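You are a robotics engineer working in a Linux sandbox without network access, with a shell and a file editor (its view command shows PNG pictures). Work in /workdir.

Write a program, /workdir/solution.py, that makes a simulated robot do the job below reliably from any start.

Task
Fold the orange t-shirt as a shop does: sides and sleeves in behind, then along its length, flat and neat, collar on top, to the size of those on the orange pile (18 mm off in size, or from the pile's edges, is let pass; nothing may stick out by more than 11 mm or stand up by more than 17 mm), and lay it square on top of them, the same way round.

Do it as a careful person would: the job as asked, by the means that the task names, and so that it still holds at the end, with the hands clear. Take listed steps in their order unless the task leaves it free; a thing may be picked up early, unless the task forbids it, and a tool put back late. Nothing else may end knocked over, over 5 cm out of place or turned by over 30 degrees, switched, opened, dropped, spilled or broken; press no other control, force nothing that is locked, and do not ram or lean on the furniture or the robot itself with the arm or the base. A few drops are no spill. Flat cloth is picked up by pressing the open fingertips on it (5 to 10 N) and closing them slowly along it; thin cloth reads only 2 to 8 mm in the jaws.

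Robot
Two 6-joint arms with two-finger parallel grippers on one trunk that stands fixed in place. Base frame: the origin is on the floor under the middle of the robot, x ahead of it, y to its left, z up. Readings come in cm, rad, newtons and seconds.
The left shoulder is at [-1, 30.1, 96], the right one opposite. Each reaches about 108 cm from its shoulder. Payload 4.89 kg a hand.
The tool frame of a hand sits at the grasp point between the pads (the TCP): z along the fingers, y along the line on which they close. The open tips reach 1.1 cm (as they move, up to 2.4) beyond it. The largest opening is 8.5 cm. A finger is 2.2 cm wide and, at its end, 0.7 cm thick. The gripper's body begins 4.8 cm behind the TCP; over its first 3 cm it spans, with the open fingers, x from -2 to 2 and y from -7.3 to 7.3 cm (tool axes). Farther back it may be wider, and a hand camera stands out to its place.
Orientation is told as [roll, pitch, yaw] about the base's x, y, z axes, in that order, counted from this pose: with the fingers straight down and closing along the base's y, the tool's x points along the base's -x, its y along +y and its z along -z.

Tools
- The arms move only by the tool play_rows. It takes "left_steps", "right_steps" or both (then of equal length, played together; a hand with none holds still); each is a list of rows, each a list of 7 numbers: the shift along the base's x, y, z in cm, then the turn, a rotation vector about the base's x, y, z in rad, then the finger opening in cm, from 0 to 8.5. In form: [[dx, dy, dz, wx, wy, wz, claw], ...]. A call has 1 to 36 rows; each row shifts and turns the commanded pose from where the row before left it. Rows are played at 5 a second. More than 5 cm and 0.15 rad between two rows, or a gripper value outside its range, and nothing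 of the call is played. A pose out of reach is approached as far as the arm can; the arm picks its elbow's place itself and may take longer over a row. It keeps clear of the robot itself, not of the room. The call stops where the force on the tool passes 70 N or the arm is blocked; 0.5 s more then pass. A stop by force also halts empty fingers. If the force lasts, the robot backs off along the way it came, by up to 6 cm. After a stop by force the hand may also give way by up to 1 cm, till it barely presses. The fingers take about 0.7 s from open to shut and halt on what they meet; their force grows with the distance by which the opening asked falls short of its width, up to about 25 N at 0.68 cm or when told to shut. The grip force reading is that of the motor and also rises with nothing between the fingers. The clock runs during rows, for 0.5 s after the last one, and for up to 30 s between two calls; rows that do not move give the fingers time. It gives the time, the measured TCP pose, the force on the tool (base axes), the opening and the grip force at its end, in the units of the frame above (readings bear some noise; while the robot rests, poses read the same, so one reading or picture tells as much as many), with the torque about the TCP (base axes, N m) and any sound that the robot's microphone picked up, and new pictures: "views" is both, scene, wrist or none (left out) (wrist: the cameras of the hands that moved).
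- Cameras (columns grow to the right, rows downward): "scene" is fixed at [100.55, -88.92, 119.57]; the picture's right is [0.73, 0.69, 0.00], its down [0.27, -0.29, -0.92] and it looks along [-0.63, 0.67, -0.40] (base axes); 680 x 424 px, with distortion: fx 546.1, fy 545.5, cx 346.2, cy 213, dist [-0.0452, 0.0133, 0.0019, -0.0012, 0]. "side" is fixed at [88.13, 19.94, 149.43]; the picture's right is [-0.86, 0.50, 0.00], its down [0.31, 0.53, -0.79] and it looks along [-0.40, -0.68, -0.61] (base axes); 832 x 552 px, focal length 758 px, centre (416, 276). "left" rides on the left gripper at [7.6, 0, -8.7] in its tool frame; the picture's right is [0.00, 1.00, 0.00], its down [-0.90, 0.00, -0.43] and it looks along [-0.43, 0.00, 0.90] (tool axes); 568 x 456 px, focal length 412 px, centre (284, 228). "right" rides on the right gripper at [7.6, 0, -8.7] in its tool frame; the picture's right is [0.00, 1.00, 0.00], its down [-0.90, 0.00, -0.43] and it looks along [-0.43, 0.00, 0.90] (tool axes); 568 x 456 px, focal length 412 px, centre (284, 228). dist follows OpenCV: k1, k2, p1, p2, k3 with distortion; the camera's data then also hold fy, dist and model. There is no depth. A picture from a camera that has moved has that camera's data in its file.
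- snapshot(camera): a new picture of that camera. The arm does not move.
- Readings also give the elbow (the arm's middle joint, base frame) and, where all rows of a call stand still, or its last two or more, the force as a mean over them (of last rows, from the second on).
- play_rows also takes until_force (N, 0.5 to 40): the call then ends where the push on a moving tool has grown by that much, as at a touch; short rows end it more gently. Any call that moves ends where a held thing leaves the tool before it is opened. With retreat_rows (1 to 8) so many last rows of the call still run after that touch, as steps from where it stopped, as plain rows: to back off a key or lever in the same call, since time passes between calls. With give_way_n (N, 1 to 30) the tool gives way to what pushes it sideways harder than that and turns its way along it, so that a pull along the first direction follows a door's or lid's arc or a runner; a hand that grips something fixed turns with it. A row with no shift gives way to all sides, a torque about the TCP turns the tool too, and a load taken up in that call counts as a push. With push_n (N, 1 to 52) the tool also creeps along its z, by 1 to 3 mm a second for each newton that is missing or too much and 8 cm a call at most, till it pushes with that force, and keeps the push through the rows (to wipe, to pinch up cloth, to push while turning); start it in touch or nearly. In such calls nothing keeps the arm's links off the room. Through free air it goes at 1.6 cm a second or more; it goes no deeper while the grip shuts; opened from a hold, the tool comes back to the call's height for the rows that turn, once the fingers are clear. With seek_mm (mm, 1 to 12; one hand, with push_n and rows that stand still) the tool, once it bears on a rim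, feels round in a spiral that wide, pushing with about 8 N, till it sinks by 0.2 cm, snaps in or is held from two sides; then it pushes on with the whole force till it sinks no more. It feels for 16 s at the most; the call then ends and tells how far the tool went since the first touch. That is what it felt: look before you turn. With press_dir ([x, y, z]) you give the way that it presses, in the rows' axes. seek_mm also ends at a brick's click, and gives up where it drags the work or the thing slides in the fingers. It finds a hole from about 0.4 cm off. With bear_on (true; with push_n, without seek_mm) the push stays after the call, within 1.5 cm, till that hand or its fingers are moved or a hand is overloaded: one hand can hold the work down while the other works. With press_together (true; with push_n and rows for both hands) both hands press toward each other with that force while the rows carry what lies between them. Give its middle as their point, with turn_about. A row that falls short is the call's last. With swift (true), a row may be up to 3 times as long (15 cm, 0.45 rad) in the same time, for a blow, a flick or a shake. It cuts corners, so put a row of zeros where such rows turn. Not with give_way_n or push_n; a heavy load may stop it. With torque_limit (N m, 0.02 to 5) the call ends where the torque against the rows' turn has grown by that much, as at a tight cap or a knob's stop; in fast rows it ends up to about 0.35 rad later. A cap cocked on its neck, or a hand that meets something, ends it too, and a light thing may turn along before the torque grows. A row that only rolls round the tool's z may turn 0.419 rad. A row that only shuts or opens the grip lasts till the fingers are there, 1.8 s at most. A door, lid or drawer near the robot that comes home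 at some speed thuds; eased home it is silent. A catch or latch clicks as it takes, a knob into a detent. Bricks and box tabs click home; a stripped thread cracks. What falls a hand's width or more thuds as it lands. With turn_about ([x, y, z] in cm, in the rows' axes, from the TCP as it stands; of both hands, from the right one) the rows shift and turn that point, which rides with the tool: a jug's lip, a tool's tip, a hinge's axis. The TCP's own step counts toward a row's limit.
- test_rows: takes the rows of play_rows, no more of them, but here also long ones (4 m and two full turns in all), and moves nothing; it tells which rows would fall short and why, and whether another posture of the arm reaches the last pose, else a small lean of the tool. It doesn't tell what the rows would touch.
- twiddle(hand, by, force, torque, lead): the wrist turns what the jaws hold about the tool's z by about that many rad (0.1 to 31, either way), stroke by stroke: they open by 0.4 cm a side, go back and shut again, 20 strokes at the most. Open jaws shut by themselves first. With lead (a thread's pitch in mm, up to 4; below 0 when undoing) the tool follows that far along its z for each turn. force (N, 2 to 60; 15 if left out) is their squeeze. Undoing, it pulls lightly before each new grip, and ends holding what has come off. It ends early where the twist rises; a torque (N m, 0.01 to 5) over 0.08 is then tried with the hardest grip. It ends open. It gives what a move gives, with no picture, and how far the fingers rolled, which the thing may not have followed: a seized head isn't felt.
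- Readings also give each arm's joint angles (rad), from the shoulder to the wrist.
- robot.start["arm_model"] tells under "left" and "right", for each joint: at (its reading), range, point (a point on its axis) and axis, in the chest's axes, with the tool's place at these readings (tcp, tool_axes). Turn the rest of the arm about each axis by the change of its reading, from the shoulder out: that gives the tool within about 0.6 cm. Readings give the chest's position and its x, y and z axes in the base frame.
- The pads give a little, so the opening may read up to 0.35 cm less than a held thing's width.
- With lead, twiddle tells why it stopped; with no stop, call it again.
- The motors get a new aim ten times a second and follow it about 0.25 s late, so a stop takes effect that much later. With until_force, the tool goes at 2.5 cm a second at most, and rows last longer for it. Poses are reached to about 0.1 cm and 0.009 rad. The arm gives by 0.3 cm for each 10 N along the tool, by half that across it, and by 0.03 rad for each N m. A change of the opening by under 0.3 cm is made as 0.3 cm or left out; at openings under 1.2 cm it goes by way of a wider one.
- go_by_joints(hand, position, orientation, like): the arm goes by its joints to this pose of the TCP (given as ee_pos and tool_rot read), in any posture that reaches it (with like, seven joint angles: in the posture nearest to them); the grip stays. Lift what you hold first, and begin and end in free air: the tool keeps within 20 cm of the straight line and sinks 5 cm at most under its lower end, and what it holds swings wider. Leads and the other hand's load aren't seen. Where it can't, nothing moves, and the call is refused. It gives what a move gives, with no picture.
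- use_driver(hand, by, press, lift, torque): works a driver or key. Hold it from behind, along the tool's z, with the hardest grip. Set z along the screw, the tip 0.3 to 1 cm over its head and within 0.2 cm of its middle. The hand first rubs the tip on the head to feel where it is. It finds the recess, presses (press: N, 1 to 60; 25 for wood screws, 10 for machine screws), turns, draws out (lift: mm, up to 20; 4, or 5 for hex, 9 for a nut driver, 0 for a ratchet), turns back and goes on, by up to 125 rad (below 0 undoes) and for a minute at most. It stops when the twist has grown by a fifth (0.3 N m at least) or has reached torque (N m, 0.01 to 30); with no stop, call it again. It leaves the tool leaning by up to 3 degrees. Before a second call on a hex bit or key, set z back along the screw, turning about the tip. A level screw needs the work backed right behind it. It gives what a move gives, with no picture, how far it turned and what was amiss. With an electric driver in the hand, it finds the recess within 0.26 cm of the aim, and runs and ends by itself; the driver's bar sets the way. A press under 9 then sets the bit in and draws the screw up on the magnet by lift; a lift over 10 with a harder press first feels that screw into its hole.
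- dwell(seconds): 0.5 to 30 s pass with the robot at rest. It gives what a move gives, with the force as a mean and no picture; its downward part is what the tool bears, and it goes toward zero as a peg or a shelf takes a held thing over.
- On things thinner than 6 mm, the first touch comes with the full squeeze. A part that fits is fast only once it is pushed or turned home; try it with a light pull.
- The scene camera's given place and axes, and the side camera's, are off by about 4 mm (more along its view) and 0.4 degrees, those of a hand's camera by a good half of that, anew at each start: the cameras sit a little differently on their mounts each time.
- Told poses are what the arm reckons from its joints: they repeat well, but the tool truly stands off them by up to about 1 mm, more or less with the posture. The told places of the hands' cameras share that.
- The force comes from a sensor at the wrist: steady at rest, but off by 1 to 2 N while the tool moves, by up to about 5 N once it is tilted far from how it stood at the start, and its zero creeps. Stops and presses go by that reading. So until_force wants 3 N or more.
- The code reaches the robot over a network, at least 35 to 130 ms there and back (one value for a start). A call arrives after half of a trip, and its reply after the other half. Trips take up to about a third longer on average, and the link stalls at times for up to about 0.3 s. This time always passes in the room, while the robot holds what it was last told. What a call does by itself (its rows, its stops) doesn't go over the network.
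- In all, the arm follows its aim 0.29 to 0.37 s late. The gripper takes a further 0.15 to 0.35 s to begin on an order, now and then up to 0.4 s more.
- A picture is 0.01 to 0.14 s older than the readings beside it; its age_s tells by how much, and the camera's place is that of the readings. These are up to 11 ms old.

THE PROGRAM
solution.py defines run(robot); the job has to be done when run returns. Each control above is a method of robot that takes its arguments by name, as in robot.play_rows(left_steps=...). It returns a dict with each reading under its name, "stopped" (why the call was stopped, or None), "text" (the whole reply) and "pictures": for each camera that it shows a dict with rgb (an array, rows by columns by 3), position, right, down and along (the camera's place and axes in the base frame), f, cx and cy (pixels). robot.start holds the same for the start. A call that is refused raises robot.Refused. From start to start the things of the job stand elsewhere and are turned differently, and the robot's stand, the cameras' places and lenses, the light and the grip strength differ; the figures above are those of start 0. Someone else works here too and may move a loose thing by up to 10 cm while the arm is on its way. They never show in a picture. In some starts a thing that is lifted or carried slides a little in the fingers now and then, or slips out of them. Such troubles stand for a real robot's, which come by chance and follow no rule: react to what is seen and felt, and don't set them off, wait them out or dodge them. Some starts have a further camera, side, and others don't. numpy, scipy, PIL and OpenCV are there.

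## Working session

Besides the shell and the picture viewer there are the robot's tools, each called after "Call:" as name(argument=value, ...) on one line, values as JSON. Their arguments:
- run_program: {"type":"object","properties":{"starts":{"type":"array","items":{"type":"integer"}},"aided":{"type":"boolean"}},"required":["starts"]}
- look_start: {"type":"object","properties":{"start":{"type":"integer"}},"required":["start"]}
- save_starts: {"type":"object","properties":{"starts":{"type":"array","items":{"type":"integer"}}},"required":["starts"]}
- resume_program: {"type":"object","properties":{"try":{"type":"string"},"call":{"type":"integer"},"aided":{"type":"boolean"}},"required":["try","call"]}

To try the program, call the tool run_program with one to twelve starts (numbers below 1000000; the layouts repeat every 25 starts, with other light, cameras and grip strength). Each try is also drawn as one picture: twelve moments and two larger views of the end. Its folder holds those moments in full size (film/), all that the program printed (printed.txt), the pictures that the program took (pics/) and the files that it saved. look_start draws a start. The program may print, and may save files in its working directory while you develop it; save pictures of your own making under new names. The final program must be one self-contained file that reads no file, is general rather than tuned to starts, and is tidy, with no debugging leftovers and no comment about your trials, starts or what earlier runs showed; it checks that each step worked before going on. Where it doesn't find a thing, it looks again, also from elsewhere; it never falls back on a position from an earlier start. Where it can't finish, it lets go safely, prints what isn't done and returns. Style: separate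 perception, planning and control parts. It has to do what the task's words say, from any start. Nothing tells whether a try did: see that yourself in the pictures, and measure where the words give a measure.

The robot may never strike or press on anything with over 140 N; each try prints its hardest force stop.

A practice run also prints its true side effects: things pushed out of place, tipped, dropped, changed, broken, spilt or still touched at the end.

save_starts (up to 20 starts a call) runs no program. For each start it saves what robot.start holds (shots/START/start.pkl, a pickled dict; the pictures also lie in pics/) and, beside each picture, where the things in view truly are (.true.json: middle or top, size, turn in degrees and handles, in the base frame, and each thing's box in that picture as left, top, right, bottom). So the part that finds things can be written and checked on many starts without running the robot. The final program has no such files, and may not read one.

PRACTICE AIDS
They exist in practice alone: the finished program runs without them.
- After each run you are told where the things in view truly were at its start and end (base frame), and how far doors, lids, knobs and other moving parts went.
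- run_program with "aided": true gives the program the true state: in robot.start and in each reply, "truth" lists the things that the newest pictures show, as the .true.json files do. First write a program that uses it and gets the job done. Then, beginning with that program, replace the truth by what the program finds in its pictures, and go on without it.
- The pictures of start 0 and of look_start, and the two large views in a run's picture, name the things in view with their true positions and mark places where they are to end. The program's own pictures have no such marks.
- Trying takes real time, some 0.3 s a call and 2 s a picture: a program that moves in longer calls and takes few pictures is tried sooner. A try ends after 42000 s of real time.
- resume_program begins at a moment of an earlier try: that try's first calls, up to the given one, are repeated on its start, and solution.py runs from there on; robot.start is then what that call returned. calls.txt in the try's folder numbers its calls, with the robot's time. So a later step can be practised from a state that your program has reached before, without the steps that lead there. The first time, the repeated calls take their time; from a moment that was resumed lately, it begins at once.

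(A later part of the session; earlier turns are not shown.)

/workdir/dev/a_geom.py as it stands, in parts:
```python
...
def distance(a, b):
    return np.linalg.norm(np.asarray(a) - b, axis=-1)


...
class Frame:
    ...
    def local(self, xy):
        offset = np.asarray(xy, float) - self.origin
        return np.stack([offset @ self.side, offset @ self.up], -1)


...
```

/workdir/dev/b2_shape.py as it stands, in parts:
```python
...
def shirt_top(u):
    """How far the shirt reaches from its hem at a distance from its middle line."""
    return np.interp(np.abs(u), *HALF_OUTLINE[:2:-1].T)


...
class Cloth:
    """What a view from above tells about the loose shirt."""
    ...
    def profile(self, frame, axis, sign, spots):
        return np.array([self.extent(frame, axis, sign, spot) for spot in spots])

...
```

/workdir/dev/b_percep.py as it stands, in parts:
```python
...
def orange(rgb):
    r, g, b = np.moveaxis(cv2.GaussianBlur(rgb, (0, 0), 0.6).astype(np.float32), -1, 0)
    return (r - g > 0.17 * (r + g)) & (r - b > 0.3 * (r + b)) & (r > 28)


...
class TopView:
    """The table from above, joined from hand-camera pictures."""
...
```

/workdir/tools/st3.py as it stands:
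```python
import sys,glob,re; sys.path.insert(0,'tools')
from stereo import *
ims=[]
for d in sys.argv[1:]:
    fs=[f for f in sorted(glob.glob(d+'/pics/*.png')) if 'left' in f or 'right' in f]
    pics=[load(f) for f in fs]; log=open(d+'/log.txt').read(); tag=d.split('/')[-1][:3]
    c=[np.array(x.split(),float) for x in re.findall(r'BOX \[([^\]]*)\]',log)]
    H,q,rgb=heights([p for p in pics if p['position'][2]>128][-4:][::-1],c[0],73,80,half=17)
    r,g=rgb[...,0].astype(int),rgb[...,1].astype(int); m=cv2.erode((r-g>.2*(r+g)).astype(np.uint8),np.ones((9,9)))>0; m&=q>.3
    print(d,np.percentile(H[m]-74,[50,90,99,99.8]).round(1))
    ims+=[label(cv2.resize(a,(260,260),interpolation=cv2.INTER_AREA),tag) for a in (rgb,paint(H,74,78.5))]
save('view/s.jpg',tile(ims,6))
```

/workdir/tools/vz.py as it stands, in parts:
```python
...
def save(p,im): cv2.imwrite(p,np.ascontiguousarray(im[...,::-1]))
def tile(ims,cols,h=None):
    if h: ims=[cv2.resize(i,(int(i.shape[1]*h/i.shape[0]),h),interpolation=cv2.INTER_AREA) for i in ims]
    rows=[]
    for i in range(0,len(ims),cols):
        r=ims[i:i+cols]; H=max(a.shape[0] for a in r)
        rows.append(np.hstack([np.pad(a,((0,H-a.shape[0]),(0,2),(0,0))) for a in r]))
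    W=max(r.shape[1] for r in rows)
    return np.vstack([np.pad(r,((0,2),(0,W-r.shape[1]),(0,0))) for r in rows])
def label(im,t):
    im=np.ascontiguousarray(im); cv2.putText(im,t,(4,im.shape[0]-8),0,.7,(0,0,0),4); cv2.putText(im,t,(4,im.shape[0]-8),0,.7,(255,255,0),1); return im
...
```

```bash
cd /workdir && for r in 027 028 029 030 031 032; do grep -E "in package|BOX|reach|truth 2" runs/${r}_start26/log.txt | cut -c1-170; done; python3 tools/st3.py runs/02[789]_start26 runs/03[012]_start26
```

```text
  truth 2 fold {'own_corners': [[78.6, 1.5, 75.1], [71.3, -4.5, 75.0], [73.4, 8.9, 74.9], [66.6, 3.2, 75.6]], 'neck': [75.8, -0.9, 74.7], 'top_z': 77.2, 'lies_open': 0.29
  BOX [69.3  7.2] -55.0 [21.6 24. ]
  in package: neck [ 0.6 10.4] own [[4.3, 10.0], [-5.1, 10.7], [4.3, 0.9], [-4.5, 1.7]] centre in strip [ 0.1 10.9]
  truth 2 fold {'own_corners': [[78.8, 1.2, 75.2], [71.7, -4.7, 75.1], [73.4, 8.9, 75.3], [66.5, 3.4, 75.8]], 'neck': [75.8, -0.3, 74.8], 'top_z': 77.4, 'lies_open': 0.29
  BOX [69.4  7.2] -55.3 [21.6 23.4]
  in package: neck [1.  9.8] own [[4.3, 10.3], [-4.9, 11.1], [4.2, 0.9], [-4.6, 1.5]] centre in strip [ 0.1 10.8]
  truth 2 fold {'own_corners': [[78.8, 0.9, 75.2], [71.6, -5.0, 75.1], [73.3, 8.9, 75.4], [67.2, 3.4, 75.2]], 'neck': [75.6, -0.3, 74.7], 'top_z': 77.8, 'lies_open': 0.29
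  BOX [69.8  7. ] -55.1 [22.1 23.4]
  in package: neck [0.6 9.3] own [[3.9, 10.2], [-5.4, 10.9], [3.9, 0.5], [-4.2, 1.5]] centre in strip [-0.1 10.5]
  truth 2 fold {'own_corners': [[78.4, 1.9, 75.1], [71.3, -4.0, 75.0], [73.8, 8.5, 75.5], [67.1, 2.5, 75.6]], 'neck': [76.4, -1.2, 75.0], 'top_z': 78.1, 'lies_open': 0.29
  BOX [69.4  7.1] -54.1 [21.5 23.8]
  in package: neck [ 0.8 10.8] own [[4.3, 9.5], [-4.9, 10.1], [4.4, 1.5], [-4.5, 2.4]] centre in strip [ 0.2 10.8]
  truth 2 fold {'own_corners': [[78.7, 1.1, 75.1], [71.5, -4.7, 75.0], [72.5, 9.0, 75.0], [66.5, 3.5, 75.2]], 'neck': [76.1, -0.9, 74.7], 'top_z': 77.5, 'lies_open': 0.29
  BOX [69.4  7.2] -56.3 [21.6 23.4]
  in package: neck [ 1.1 10.5] own [[4.3, 10.3], [-4.9, 11.1], [3.6, 0.2], [-4.5, 1.5]] centre in strip [ 0.1 10.8]
  truth 2 fold {'own_corners': [[78.8, 0.8, 75.1], [71.5, -4.9, 75.1], [73.4, 9.0, 75.5], [66.9, 3.3, 75.4]], 'neck': [75.9, -0.9, 74.7], 'top_z': 78.1, 'lies_open': 0.29
  BOX [69.6  7.1] -56.4 [21.6 23.5]
  in package: neck [ 0.8 10.2] own [[4.2, 10.3], [-5.1, 11.1], [4.2, 0.5], [-4.4, 1.7]] centre in strip [ 0.  10.6]
runs/027_start26 [2.2 2.7 3.1 4.1]
runs/028_start26 [2.2 2.9 3.4 4. ]
runs/029_start26 [2.1 3.  4.  4.7]
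runs/030_start26 [2.3 3.  3.8 4.9]
runs/031_start26 [2.2 2.7 3.1 4. ]
runs/032_start26 [2.2 2.8 3.8 4. ]
```

View /workdir/view/s.jpg

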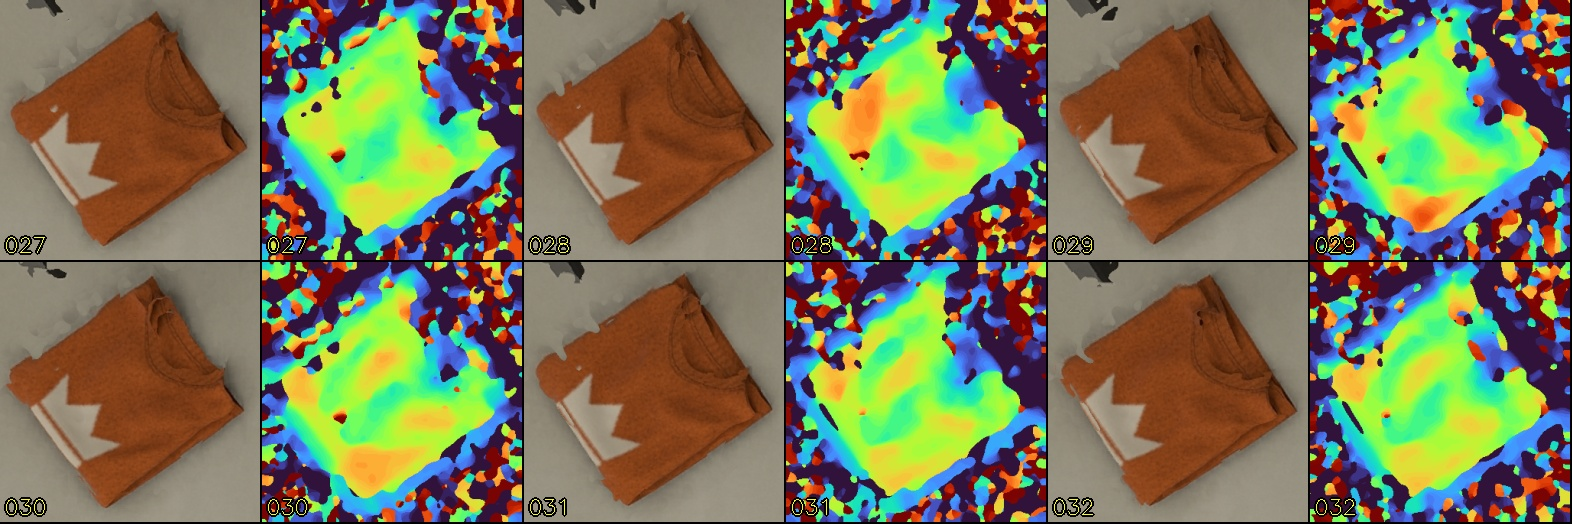

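```bash
cd /workdir && for d in runs/011_*; do echo $d; grep -A4 "LOCATE" $d/log.txt | cut -c1-140 | grep -v "^--"; done; cat build.sh; cat tools/tops.py
```

```text
runs/011_start26
  LOCATE [75.9 -1.4] 125.6 match 0.911
    side 1 [16.3, 16.6, 16.8, 16.8, 16.9, 17.0, 17.1, 22.0, 24.3, 25.9, 20.3]
    side -1 [-10.8, -10.7, -10.3, -10.4, -10.4, -10.4, -10.4, -10.3, -10.5, -10.8, -10.9]
    end 1 [46.6, 47.9, 46.9, 47.0, 47.8, 48.0, 46.8]
    end -1 [-0.6, -0.1, -0.0, -0.0, 0.1, 0.2, 0.2]
  LOCATE [75.8 -1.5] 125.4 match 0.951
    side 1 [10.6, 10.7, 10.7, 10.6, 10.6, 10.5, 10.4, 10.3, 10.4, 10.4, 10.3]
    side -1 [-10.8, -10.7, -10.6, -10.5, -10.5, -10.6, -10.5, -10.2, -10.2, -10.5, -10.6]
    end 1 [46.5, 48.1, 46.9, 46.8, 47.7, 48.4, 46.6]
    end -1 [-0.5, -0.1, -0.0, -0.0, 0.0, 0.0, 0.0]
runs/011_start28
  LOCATE [77.5 -7.2] 121.3 match 0.858
    side 1 [14.0, 14.1, 14.3, 14.4, 14.6, 14.7, 14.7, 19.8, 22.4, 23.7, 17.4]
    side -1 [-12.3, -11.9, -10.4, -9.8, -9.5, -9.4, -10.0, -10.8, -11.6, -12.6, -12.6]
    end 1 [46.4, 45.8, 45.9, 46.8, 47.4, 46.3, 45.3]
    end -1 [-0.1, -0.2, 0.2, 0.2, 0.0, 0.0, -0.1]
  LOCATE [76.9 -7.9] 119.7 match 0.925
    side 1 [10.5, 10.7, 10.8, 10.7, 10.7, 10.6, 10.5, 10.5, 10.7, 10.6, 10.8]
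    side -1 [-12.5, -12.0, -11.0, -10.4, -9.9, -9.7, -10.0, -10.5, -11.2, -11.8, -11.8]
    end 1 [46.9, 46.3, 46.1, 46.6, 47.6, 46.5, 45.5]
    end -1 [0.2, 0.1, 0.2, 0.0, -0.1, -0.2, -0.1]
runs/011_start29
  LOCATE [71.1 -3.4] 129.6 match 0.856
    side 1 [12.3, 23.2, 22.2, 21.1, 20.1, 19.0, 17.6, 20.6, 23.4, 23.2, 18.1]
    side -1 [-11.1, -10.6, -10.4, -10.4, -10.4, -10.6, -10.6, -10.5, -10.4, -10.5, -10.9]
    end 1 [45.0, 46.4, 46.0, 46.7, 48.3, 47.2, 45.9]
    end -1 [-1.5, -1.1, -0.8, -0.0, 0.6, 1.2, 1.8]
runs/011_start33
  LOCATE [75.5 -2.3] 130.0 match 0.904
    side 1 [16.3, 16.4, 16.4, 16.3, 16.2, 16.1, 15.9, 21.1, 23.6, 23.1, 19.4]
    side -1 [-11.2, -11.2, -10.3, -10.5, -10.5, -10.5, -10.4, -10.3, -10.4, -10.7, -10.9]
    end 1 [47.1, 48.2, 47.2, 47.2, 48.3, 48.0, 46.8]
    end -1 [-0.3, -0.4, -0.0, 0.0, 0.1, 0.2, 0.3]
  LOCATE [75.4 -2.6] 129.5 match 0.94
    side 1 [10.4, 10.5, 10.5, 10.5, 10.5, 10.4, 10.3, 10.1, 10.3, 10.3, 10.1]
    side -1 [-10.9, -10.9, -10.4, -10.3, -10.4, -10.4, -10.2, -10.2, -10.2, -10.3, -10.5]
    end 1 [47.0, 48.4, 47.2, 47.2, 48.0, 48.3, 46.6]
    end -1 [-0.2, -0.4, -0.0, -0.0, 0.1, 0.2, 0.2]
runs/011_start42
  LOCATE [79.7 -5.6] 115.1 match 0.912
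    side 1 [15.1, 15.4, 15.7, 16.0, 16.6, 17.0, 17.5, 24.1, 26.4, 24.8, 19.4]
    side -1 [-10.2, -10.1, -10.6, -10.5, -10.4, -10.7, -10.6, -10.3, -10.2, -10.5, -10.7]
    end 1 [46.1, 47.1, 47.1, 46.5, 46.7, 47.5, 46.6]
    end -1 [-0.1, 0.1, 0.1, 0.0, -0.2, -0.3, -0.5]
  LOCATE [79.6 -5.8] 114.6 match 0.944
    side 1 [10.4, 10.6, 10.6, 10.4, 10.3, 10.2, 10.2, 10.2, 10.1, 10.0, 9.9]
    side -1 [-10.1, -10.4, -10.3, -10.3, -10.3, -10.6, -10.4, -10.0, -9.7, -10.0, -10.1]
    end 1 [46.2, 47.3, 47.7, 46.8, 46.8, 47.3, 46.7]
    end -1 [0.0, 0.3, 0.2, 0.0, -0.2, -0.7, -0.7]
runs/011_start50
  LOCATE [71.5 13.3] -107.6 match 0.947
    side 1 [17.1, 17.3, 17.4, 17.4, 17.2, 17.2, 17.1, 22.8, 26.2, 23.5, 17.6]
    side -1 [-9.6, -9.9, -10.2, -10.5, -10.7, -10.6, -10.5, -10.3, -10.4, -10.6, -10.5]
    end 1 [45.6, 46.5, 46.6, 46.2, 46.7, 47.7, 45.9]
    end -1 [0.0, -0.0, 0.0, -0.0, -0.1, 0.1, 0.2]
  LOCATE [71.9 13.3] -108.3 match 0.956
    side 1 [10.3, 11.0, 10.8, 10.2, 10.5, 10.5, 10.4, 10.2, 10.2, 10.2, 9.7]
    side -1 [-9.8, -10.1, -10.4, -10.6, -10.7, -10.7, -10.4, -10.1, -10.3, -10.3, -10.1]
    end 1 [45.5, 46.4, 46.8, 46.2, 46.6, 47.5, 45.7]
    end -1 [0.2, 0.2, 0.1, -0.0, -0.1, -0.1, -0.1]
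#!/bin/sh
cd /workdir
cat dev/a_geom.py dev/b_percep.py dev/b2_shape.py dev/p_plan.py dev/c_control.py dev/d_job.py "$@" > solution.py
python3 -m py_compile solution.py
import sys; sys.path.insert(0,'tools')
from vz import *
# usage: tops.py pattern cols height runs...
pat,cols,h=sys.argv[1],int(sys.argv[2]),int(sys.argv[3]); ims=[]
for r in sys.argv[4:]:
    fs=sorted(f for p in pat.split(',') for f in glob.glob(f'{r}/{p}.png'))
    row=[]
    for f in fs:
        im=cv2.imread(f)[...,::-1]
        if im.shape[:2]==(448,832):
            r_,g_=im[...,0].astype(int),im[...,1].astype(int); m=(r_-g_>0.25*(r_+g_))&(r_>40)
            n,lab,st,ce=cv2.connectedComponentsWithStats(m.astype(np.uint8))
            ok=[i for i in range(1,n) if st[i,4]>2500]
            c=int(min(ce[i,0] for i in ok)) if ok else 400
            c=int(np.clip(c-170,0,832-340)); im=im[80:440,c:c+340]
        row.append(label(im,os.path.basename(r.rstrip('/')).split('_')[1][5:]+' '+os.path.basename(f)[3:-4]))
    ims+=row
    if len(sys.argv)>5 and len(fs)>1: ims+=[np.zeros((360,340,3),np.uint8)]*(-len(row)%cols)
save('view/m.jpg',tile(ims,cols,h))
```

```bash
cd /workdir && for s in 28 29 26; do grep -A12 "MOVE crease" runs/011_start$s/log.txt | grep -v snap | head -9 | cut -c1-250; done; python3 - <<'E'
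import sys,glob; sys.path.insert(0,'tools')
from vz import *
ims=[]
for s in (28,29,42):
    fs=sorted(glob.glob(f'runs/011_start{s}/top*.png')); i=[k for k,f in enumerate(fs) if 'crease' in f][0]
    for f in fs[i-1:i+1]:
        im=cv2.imread(f)[...,::-1][80:440,130:500]; ims.append(label(cv2.resize(im,None,fx=1.05,fy=1.05),f'{s} '+os.path.basename(f)[3:-4]))
save('view/m.jpg',tile(ims,4))
E
```

```text
MOVE crease end [75.8 17.1] drag [0.87 0.5 ] cost 1.5
#125 [1720s] t=293.8 n=25   L[75.6,27.5,76.6] [0.0,0.0,-2.71] F[0.1,-0.1,1.6] o3.6 g0.1 R[38.5,10.8,76.5] [0.0,0.0,0.43] F[-1.1,-0.3,1.7] o3.63 g0.2
#126 [1730s] t=295.2 n=3 {'push_n': 6.0}  L[75.6,27.5,76.5] [0.0,0.0,-2.71] F[-1.3,0.2,6.9] o3.6 g0.7 R[38.5,10.8,76.5] [0.0,-0.0,0.43] F[-1.6,-1.2,5.1] o3.63 g0.6
#127 [1801s] t=302.1 n=4   L[75.7,27.5,76.7] [-0.0,0.0,-2.71] F[-1.2,-0.6,4.7] o0.56 g3.6 R[38.4,10.8,76.6] [-0.0,-0.01,0.43] F[-0.7,-0.4,4.6] o0.33 g32.0
#128 [1841s] t=307.1 n=21   L[30.9,14.5,115.3] [0.0,0.0,-1.05] F[0.9,-1.0,-0.4] o0.36 g31.6 R[51.0,-20.4,115.3] [-0.0,0.0,2.09] F[-0.5,0.0,-1.0] o0.33 g31.9
#129 [1873s] t=311.0 n=16   L[65.4,34.8,77.7] [0.0,0.0,-1.04] F[0.4,-1.0,0.5] o0.36 g32.1 R[85.9,-0.7,77.7] [0.0,0.0,2.1] F[-1.7,-0.8,-0.1] o0.33 g32.0
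#130 [1889s] t=314.1 n=9   L[67.1,35.7,86.8] [0.0,0.0,-1.04] F[-0.2,-0.6,-0.4] o3.23 g0.0 R[87.4,0.1,85.8] [-0.01,0.0,2.1] F[-0.5,-0.5,-0.5] o3.2 g0.0 right hand out of reach, approached as far as the arm can: row 9 (row 9: joint 3 at its end (1 is a
#131 [1891s] t=318.8 n=19   L[57.7,22.9,124.1] [0.0,0.42,0.0] F[0.1,-1.7,-0.1] o8.48 g0.2 R[55.6,-7.2,123.8] [0.0,0.39,-0.0] F[-1.1,-0.9,-0.7] o8.51 g0.1
#134 [1893s] t=320.3 n=3   L[57.1,22.8,124.4] [-0.0,0.17,0.0] F[-0.2,-1.2,-0.3] o8.48 g0.0 R[57.1,-7.2,124.4] [0.0,0.18,0.0] F[-0.7,-0.2,-0.5] o8.51 g0.0
MOVE crease end [66.  18.3] drag [0.77 0.64] cost 0.9
#73 [1029s] t=159.2 n=26   L[70.1,16.4,76.6] [0.0,-0.0,-2.93] F[-1.0,-0.1,1.2] o3.64 g0.0 R[28.7,7.7,76.6] [-0.0,-0.0,0.21] F[-0.3,-0.6,1.4] o3.6 g0.3
#74 [1039s] t=160.6 n=3 {'push_n': 6.0}  L[70.1,16.4,76.5] [0.0,0.0,-2.93] F[-1.4,0.7,5.2] o3.64 g0.5 R[28.7,7.6,76.6] [0.0,-0.0,0.21] F[-0.6,-1.5,5.6] o3.6 g0.3
#75 [1063s] t=163.1 n=3   L[70.1,16.3,76.7] [0.0,0.0,-2.93] F[-2.3,0.2,5.5] o0.48 g7.1 R[28.8,7.7,76.7] [0.0,-0.01,0.21] F[0.0,-0.3,4.9] o0.24 g38.6
#76 [1110s] t=168.5 n=23   L[21.8,8.6,115.4] [-0.0,-0.0,-0.88] F[0.1,0.8,0.4] o0.44 g4.8 R[48.7,-23.7,115.3] [-0.0,0.0,2.27] F[0.2,-0.5,-0.7] o0.2 g39.0
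#77 [1141s] t=172.6 n=16   L[52.3,34.6,77.7] [0.0,-0.0,-0.87] F[-2.1,0.2,0.9] o0.44 g5.1 R[79.7,2.0,77.8] [-0.0,-0.01,2.27] F[-0.2,-0.4,0.7] o0.2 g38.7
#78 [1157s] t=175.6 n=9   L[53.8,35.8,86.8] [0.0,-0.0,-0.87] F[-1.1,0.5,0.6] o3.25 g0.0 R[81.2,3.2,86.8] [-0.0,-0.01,2.27] F[-0.4,0.5,0.1] o3.2 g0.0
#79 [1159s] t=180.3 n=20   L[49.8,21.4,124.2] [-0.0,0.43,0.0] F[-1.6,1.0,0.9] o8.52 g0.0 R[49.8,-8.6,124.2] [0.0,0.43,0.0] F[-0.3,-0.5,-0.4] o8.52 g0.0
#82 [1161s] t=181.8 n=3   L[49.1,21.4,124.4] [-0.0,0.17,0.0] F[-0.6,0.9,0.6] o8.52 g0.0 R[49.2,-8.6,124.4] [0.0,0.17,-0.0] F[-0.8,-0.8,-0.2] o8.52 g0.1
MOVE crease end [70.8 22.5] drag [0.82 0.57] cost 0.9
#89 [1238s] t=202.8 n=25   L[35.6,4.1,76.6] [-0.0,0.0,-0.35] F[0.2,-1.1,0.8] o3.59 g0.0 R[75.0,-10.0,76.7] [-0.01,-0.0,2.8] F[0.0,-0.5,1.1] o3.59 g0.1
#90 [1245s] t=204.2 n=3 {'push_n': 6.0}  L[35.6,4.1,76.5] [-0.0,0.0,-0.35] F[-0.1,0.0,3.5] o3.59 g0.1 R[75.0,-9.9,76.6] [-0.0,-0.0,2.8] F[-0.8,-0.5,4.7] o3.64 g0.2
#91 [1306s] t=211.1 n=4   L[35.6,4.0,76.6] [-0.0,-0.0,-0.34] F[0.0,0.1,4.0] o0.57 g3.4 R[74.9,-10.0,76.7] [-0.0,0.0,2.8] F[0.0,-1.2,4.4] o0.65 g2.6
#92 [1370s] t=215.3 n=17   L[26.0,16.3,115.4] [-0.0,0.01,-0.96] F[0.6,-1.1,-0.3] o0.36 g26.7 R[49.6,-17.4,115.3] [-0.0,-0.0,2.18] F[0.7,0.4,-0.4] o0.39 g26.4
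#93 [1436s] t=219.2 n=16   L[58.8,39.6,77.8] [0.0,-0.01,-0.96] F[-0.5,-1.1,-0.2] o0.36 g26.3 R[82.7,5.4,77.7] [0.0,-0.0,2.18] F[0.1,-0.5,-0.1] o0.39 g26.9
#94 [1457s] t=222.4 n=9   L[60.3,40.7,86.8] [0.01,-0.01,-0.96] F[0.2,-0.5,0.2] o3.17 g0.1 R[84.2,6.3,83.8] [-0.01,-0.0,2.18] F[1.1,0.6,-0.7] o3.2 g0.1 right hand out of reach, approached as far as the arm can: row 9 (row 9: joint 3 at its end (1 is a
#95 [1460s] t=227.2 n=20   L[53.6,26.9,124.1] [-0.0,0.43,-0.0] F[1.8,-0.8,-1.3] o8.53 g0.0 R[52.5,-3.2,124.0] [0.0,0.42,0.0] F[1.5,0.0,0.4] o8.48 g0.1
#98 [1461s] t=228.8 n=3   L[52.9,26.8,124.4] [-0.0,0.17,-0.0] F[1.6,-0.3,-0.4] o8.53 g0.1 R[52.9,-3.1,124.4] [0.0,0.17,-0.0] F[0.6,-0.2,0.9] o8.48 g0.0
```

View /workdir/view/m.jpg

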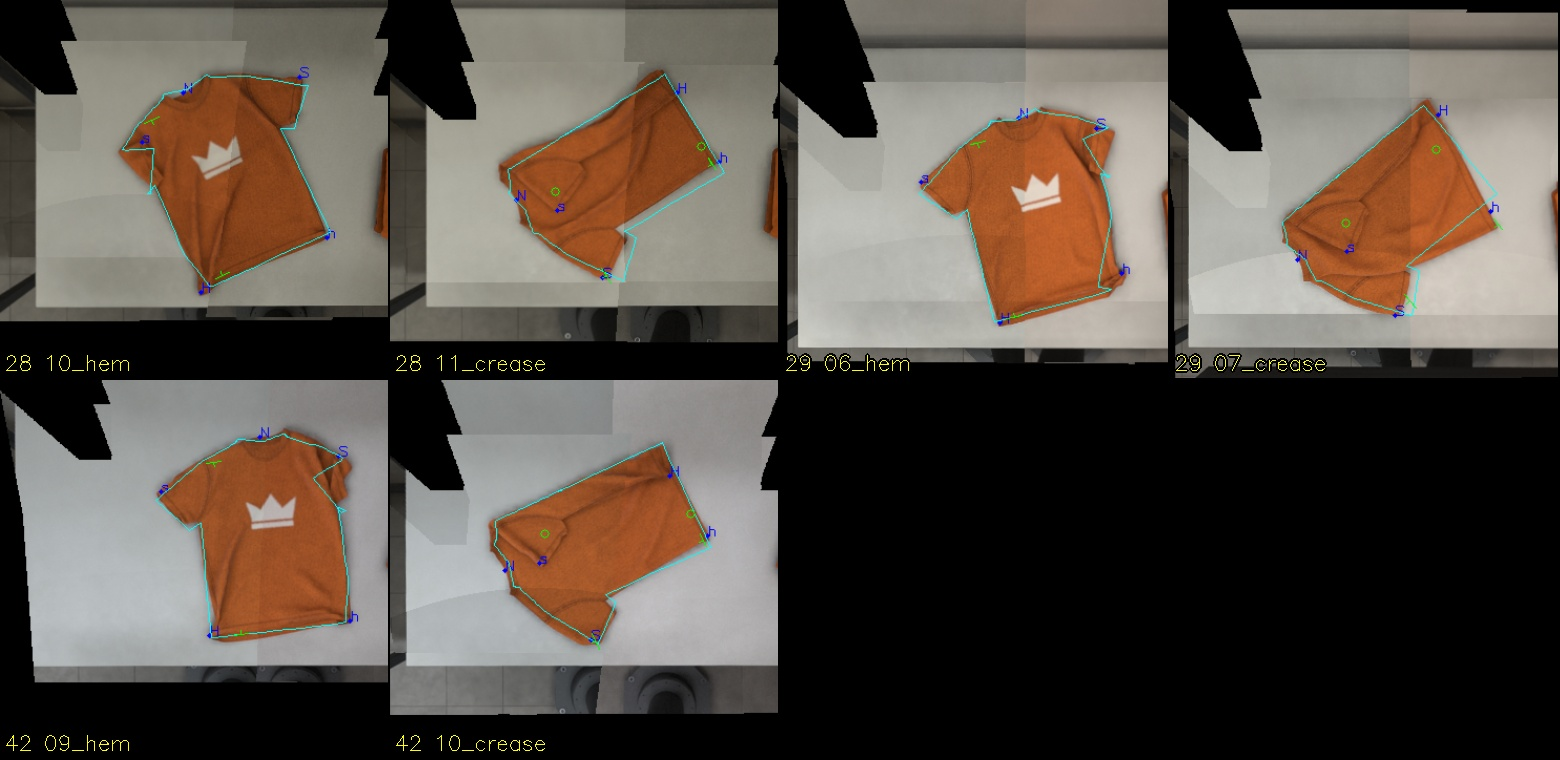

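```bash
cd /workdir && python3 - <<'E'
import glob,re,numpy as np
for f in sorted(glob.glob('runs/01[01]_*/log.txt')):
    name=''; prev=None
    for l in open(f):
        if l.startswith('MOVE'): name=l.split()[1]
        m=re.findall(r'[LR]\[([^\]]*)\] \[[^\]]*\] F\[([^\]]*)\]',l)
        if len(m)==2:
            P=[np.array(a.split(','),float) for a,_ in m]; F=[np.array(b.split(','),float) for _,b in m]; d=P[0]-P[1]; g=np.linalg.norm(d)
            if 'until_force' in l and name in('hem','crease','cuffs'): print(f[5:16],name,round(prev,1),'->',round(g,1),'T',round(-F[0]@d/g,1),round(F[1]@d/g,1),l.split('}')[1][:30].split('L[')[0])
            elif name=='crease' and P[0][2]<79 and 'o0.' in l: print('    ',f[5:16],name,round(g,1),'T',round(-F[0]@d/g,1),round(F[1]@d/g,1))
            prev=g
E
```

```text
010_start0/ hem 30.8 -> 33.0 T 1.3 1.4   
010_start3/ cuffs 48.1 -> 49.7 T 0.6 0.5   
011_start26 cuffs 48.4 -> 50.4 T 0.5 0.5   
011_start26 hem 28.7 -> 31.3 T 2.5 1.1   
     011_start26 crease 41.7 T -0.0 -0.4
     011_start26 crease 41.7 T 0.6 -0.5
     011_start26 crease 36.0 T 0.1 -0.1
     011_start26 crease 35.7 T 0.9 -0.3
     011_start26 crease 16.6 T 1.0 -0.2
011_start28 cuffs 48.2 -> 50.6 T 1.1 0.7   
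011_start28 hem 30.1 -> 31.5 T 0.8 -0.2   
     011_start28 crease 40.9 T 1.3 -0.8
     011_start28 crease 41.0 T 1.1 0.2
     011_start28 crease 36.3 T 1.0 1.2
     011_start28 crease 36.4 T 0.3 -0.6
     011_start28 crease 18.4 T 0.7 -0.5
     011_start28 crease 18.5 T 0.0 -0.2
011_start29 hem 29.4 -> 31.4 T -0.6 -0.4   
     011_start29 crease 42.2 T 2.2 -0.1
     011_start29 crease 42.6 T -1.5 -0.2
     011_start29 crease 27.8 T -1.4 -0.6
011_start33 hem 27.9 -> 31.3 T 3.1 2.7  stopped in row 4 (left hand):
011_start33 cuffs 48.0 -> 50.6 T 1.4 0.8   
011_start33 hem 28.9 -> 31.4 T 0.9 0.9   
     011_start33 crease 42.3 T 0.7 0.4
     011_start33 crease 42.4 T 0.1 0.3
     011_start33 crease 34.2 T 0.9 0.5
     011_start33 crease 34.2 T 0.6 0.5
     011_start33 crease 16.8 T -0.0 0.1
     011_start33 crease 16.7 T 0.3 0.4
011_start42 hem 21.9 -> 24.1 T 0.2 -0.5  stopped in row 5 (right hand)
     011_start42 crease 41.6 T 0.3 0.0
     011_start42 crease 41.7 T 0.1 0.3
     011_start42 crease 35.0 T -0.9 1.1
     011_start42 crease 35.0 T -0.4 0.4
     011_start42 crease 15.9 T 0.8 -0.3
011_start50 hem 31.0 -> 32.5 T 2.2 0.1   
     011_start50 crease 40.8 T 0.9 0.5
     011_start50 crease 41.8 T -0.0 -0.6
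     011_start50 crease 34.0 T -0.6 -0.6
     011_start50 crease 33.7 T 0.2 0.1
     011_start50 crease 15.8 T -0.4 0.2
```

```bash
cd /workdir && cat > /tmp/neck.py <<'E'
import sys,glob,re,ast; sys.path.insert(0,'/workdir')
import numpy as np, cv2, solution as S
class V:
    def __init__(s,f):
        s.rgb=cv2.imread(f)[...,::-1].copy(); s.seen=s.rgb.max(2)>0; s.orange=S.orange(s.rgb)&s.seen; s.pale=s.seen&(s.rgb[...,2]>.6*s.rgb[...,0])
    blobs=S.TopView.blobs
for d in sorted(glob.glob('runs/01[01]_*')):
    log=open(d+'/log.txt').read()
    for k,name,t in re.findall(r'truth (\d+) (\w+) (\{.*\})',log):
        if name not in('hem','cuffs','side'): continue
        t=ast.literal_eval(t)
        if t['lies_open']<.85: continue
        v=V(f'{d}/raw{int(k):02d}_{name}.png'); c=S.Cloth(v,v.blobs()[0]); f=c.flat_frame
        if f is None: print(d,k,'not flat',t['lies_open']); continue
        spots=np.arange(-12,12.1,1.); top=c.profile(f,1,1,spots)
        def mm(s): e=top-S.shirt_top(spots-s); return np.abs(e-np.median(e)).mean()
        s=min(np.arange(-4,4.1,.25),key=mm)
        pp=f.local(c.print_points); pp=pp[S.distance(pp,S.PRINT_MIDDLE)<11]
        print(d[5:],k,name,t['lies_open'],'neck',f.local(t['neck'][:2]).round(1),'fit',s,round(mm(s),2),'print',pp.mean(0).round(1) if len(pp) else None,'hem',f.local(np.array(t['own_corners'])[:2,:2]).round(1).tolist(), 'sides',c.profile(f,0,1,(3,10,20)).round(1),c.profile(f,0,-1,(3,10,20)).round(1))
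E
python3 /tmp/neck.py
```

```text
010_start0 4 hem 0.88 neck [-0.1 45.3] fit -1.0 0.34 print [ 0.  25.7] hem [[18.7, 0.4], [-15.1, 0.0]] sides [16.5 16.8 17.5] [-15.2 -17.  -17.3]
010_start0 5 side 0.89 neck [-0.1 46.4] fit -1.0 0.3 print [-0.  26.8] hem [[17.0, 1.2], [-15.4, 1.2]] sides [16.5 16.7 17.4] [-14.7 -16.8 -17.4]
runs/010_start0 6 not flat 0.88
runs/010_start0 7 not flat 0.92
runs/010_start17 9 not flat 0.88
010_start4 5 side 0.92 neck [-0.4 45.2] fit -1.25 0.39 print [-1.3 27.1] hem [[16.3, -0.4], [-14.8, 0.7]] sides [17.8 17.2 16.8] [-17.5 -17.1 -16.8]
runs/010_start4 6 not flat 0.92
runs/010_start4 7 not flat 0.93
runs/010_start4 8 not flat 0.93
runs/010_start4 9 not flat 0.9
runs/010_start8 5 not flat 0.85
runs/010_start8 6 not flat 0.86
runs/010_start8 7 not flat 0.85
runs/010_start8 8 not flat 0.86
runs/010_start8 9 not flat 0.85
011_start26 7 hem 0.91 neck [-0.2 46.5] fit -0.75 0.31 print [-0.3 27. ] hem [[17.0, 1.6], [-17.0, -0.1]] sides [16.8 17.2 17.4] [-17.4 -17.2 -17.4]
011_start28 9 hem 0.91 neck [ 0.4 46.8] fit 0.25 0.18 print None hem [[-17.2, -0.0], [17.1, -1.1]] sides [17.2 17.2 17.4] [-17.2 -17.4 -17.4]
011_start28 10 hem 0.88 neck [ 1.  45.1] fit -0.25 0.53 print [-0.1 27.3] hem [[16.9, 0.2], [-15.8, -0.4]] sides [16.6 16.4 16.7] [-16.2 -16.4 -16.7]
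011_start29 5 hem 0.91 neck [ 1.5 46.9] fit 1.5 0.12 print None hem [[-17.4, -0.1], [16.6, 0.0]] sides [17.2 17.2 17.2] [-17.1 -17.2 -17.1]
011_start29 6 hem 0.89 neck [-0.1 46.8] fit -1.0 0.26 print [-0.9 28.3] hem [[14.4, -0.0], [-16.3, 5.4]] sides [15.  15.8 16.3] [-16.2 -15.5 -16.3]
runs/011_start33 8 not flat 0.87
011_start33 10 hem 0.92 neck [ 0.1 46.2] fit -0.25 0.3 print [ 0.1 27.5] hem [[17.7, -1.5], [-15.1, 1.8]] sides [17.3 17.3 17.2] [-16.9 -17.3 -17.2]
011_start42 8 hem 0.92 neck [ 1.  47.2] fit 1.25 0.18 print None hem [[-18.1, 0.8], [17.0, -0.0]] sides [17.3 17.3 17.4] [-17.4 -17.3 -17.4]
011_start42 9 hem 0.89 neck [-1.1 47.1] fit -2.75 0.37 print [-1.1 28.7] hem [[18.2, 2.3], [-15.5, 0.5]] sides [17.6 16.3 16.8] [-15.7 -16.3 -16.9]
011_start50 5 hem 0.9 neck [-2.  46.6] fit -2.0 0.24 print [ 0.8 28. ] hem [[17.6, -0.1], [-16.4, 0.7]] sides [17.5 17.1 16.8] [-17.  -17.1 -16.9]
```

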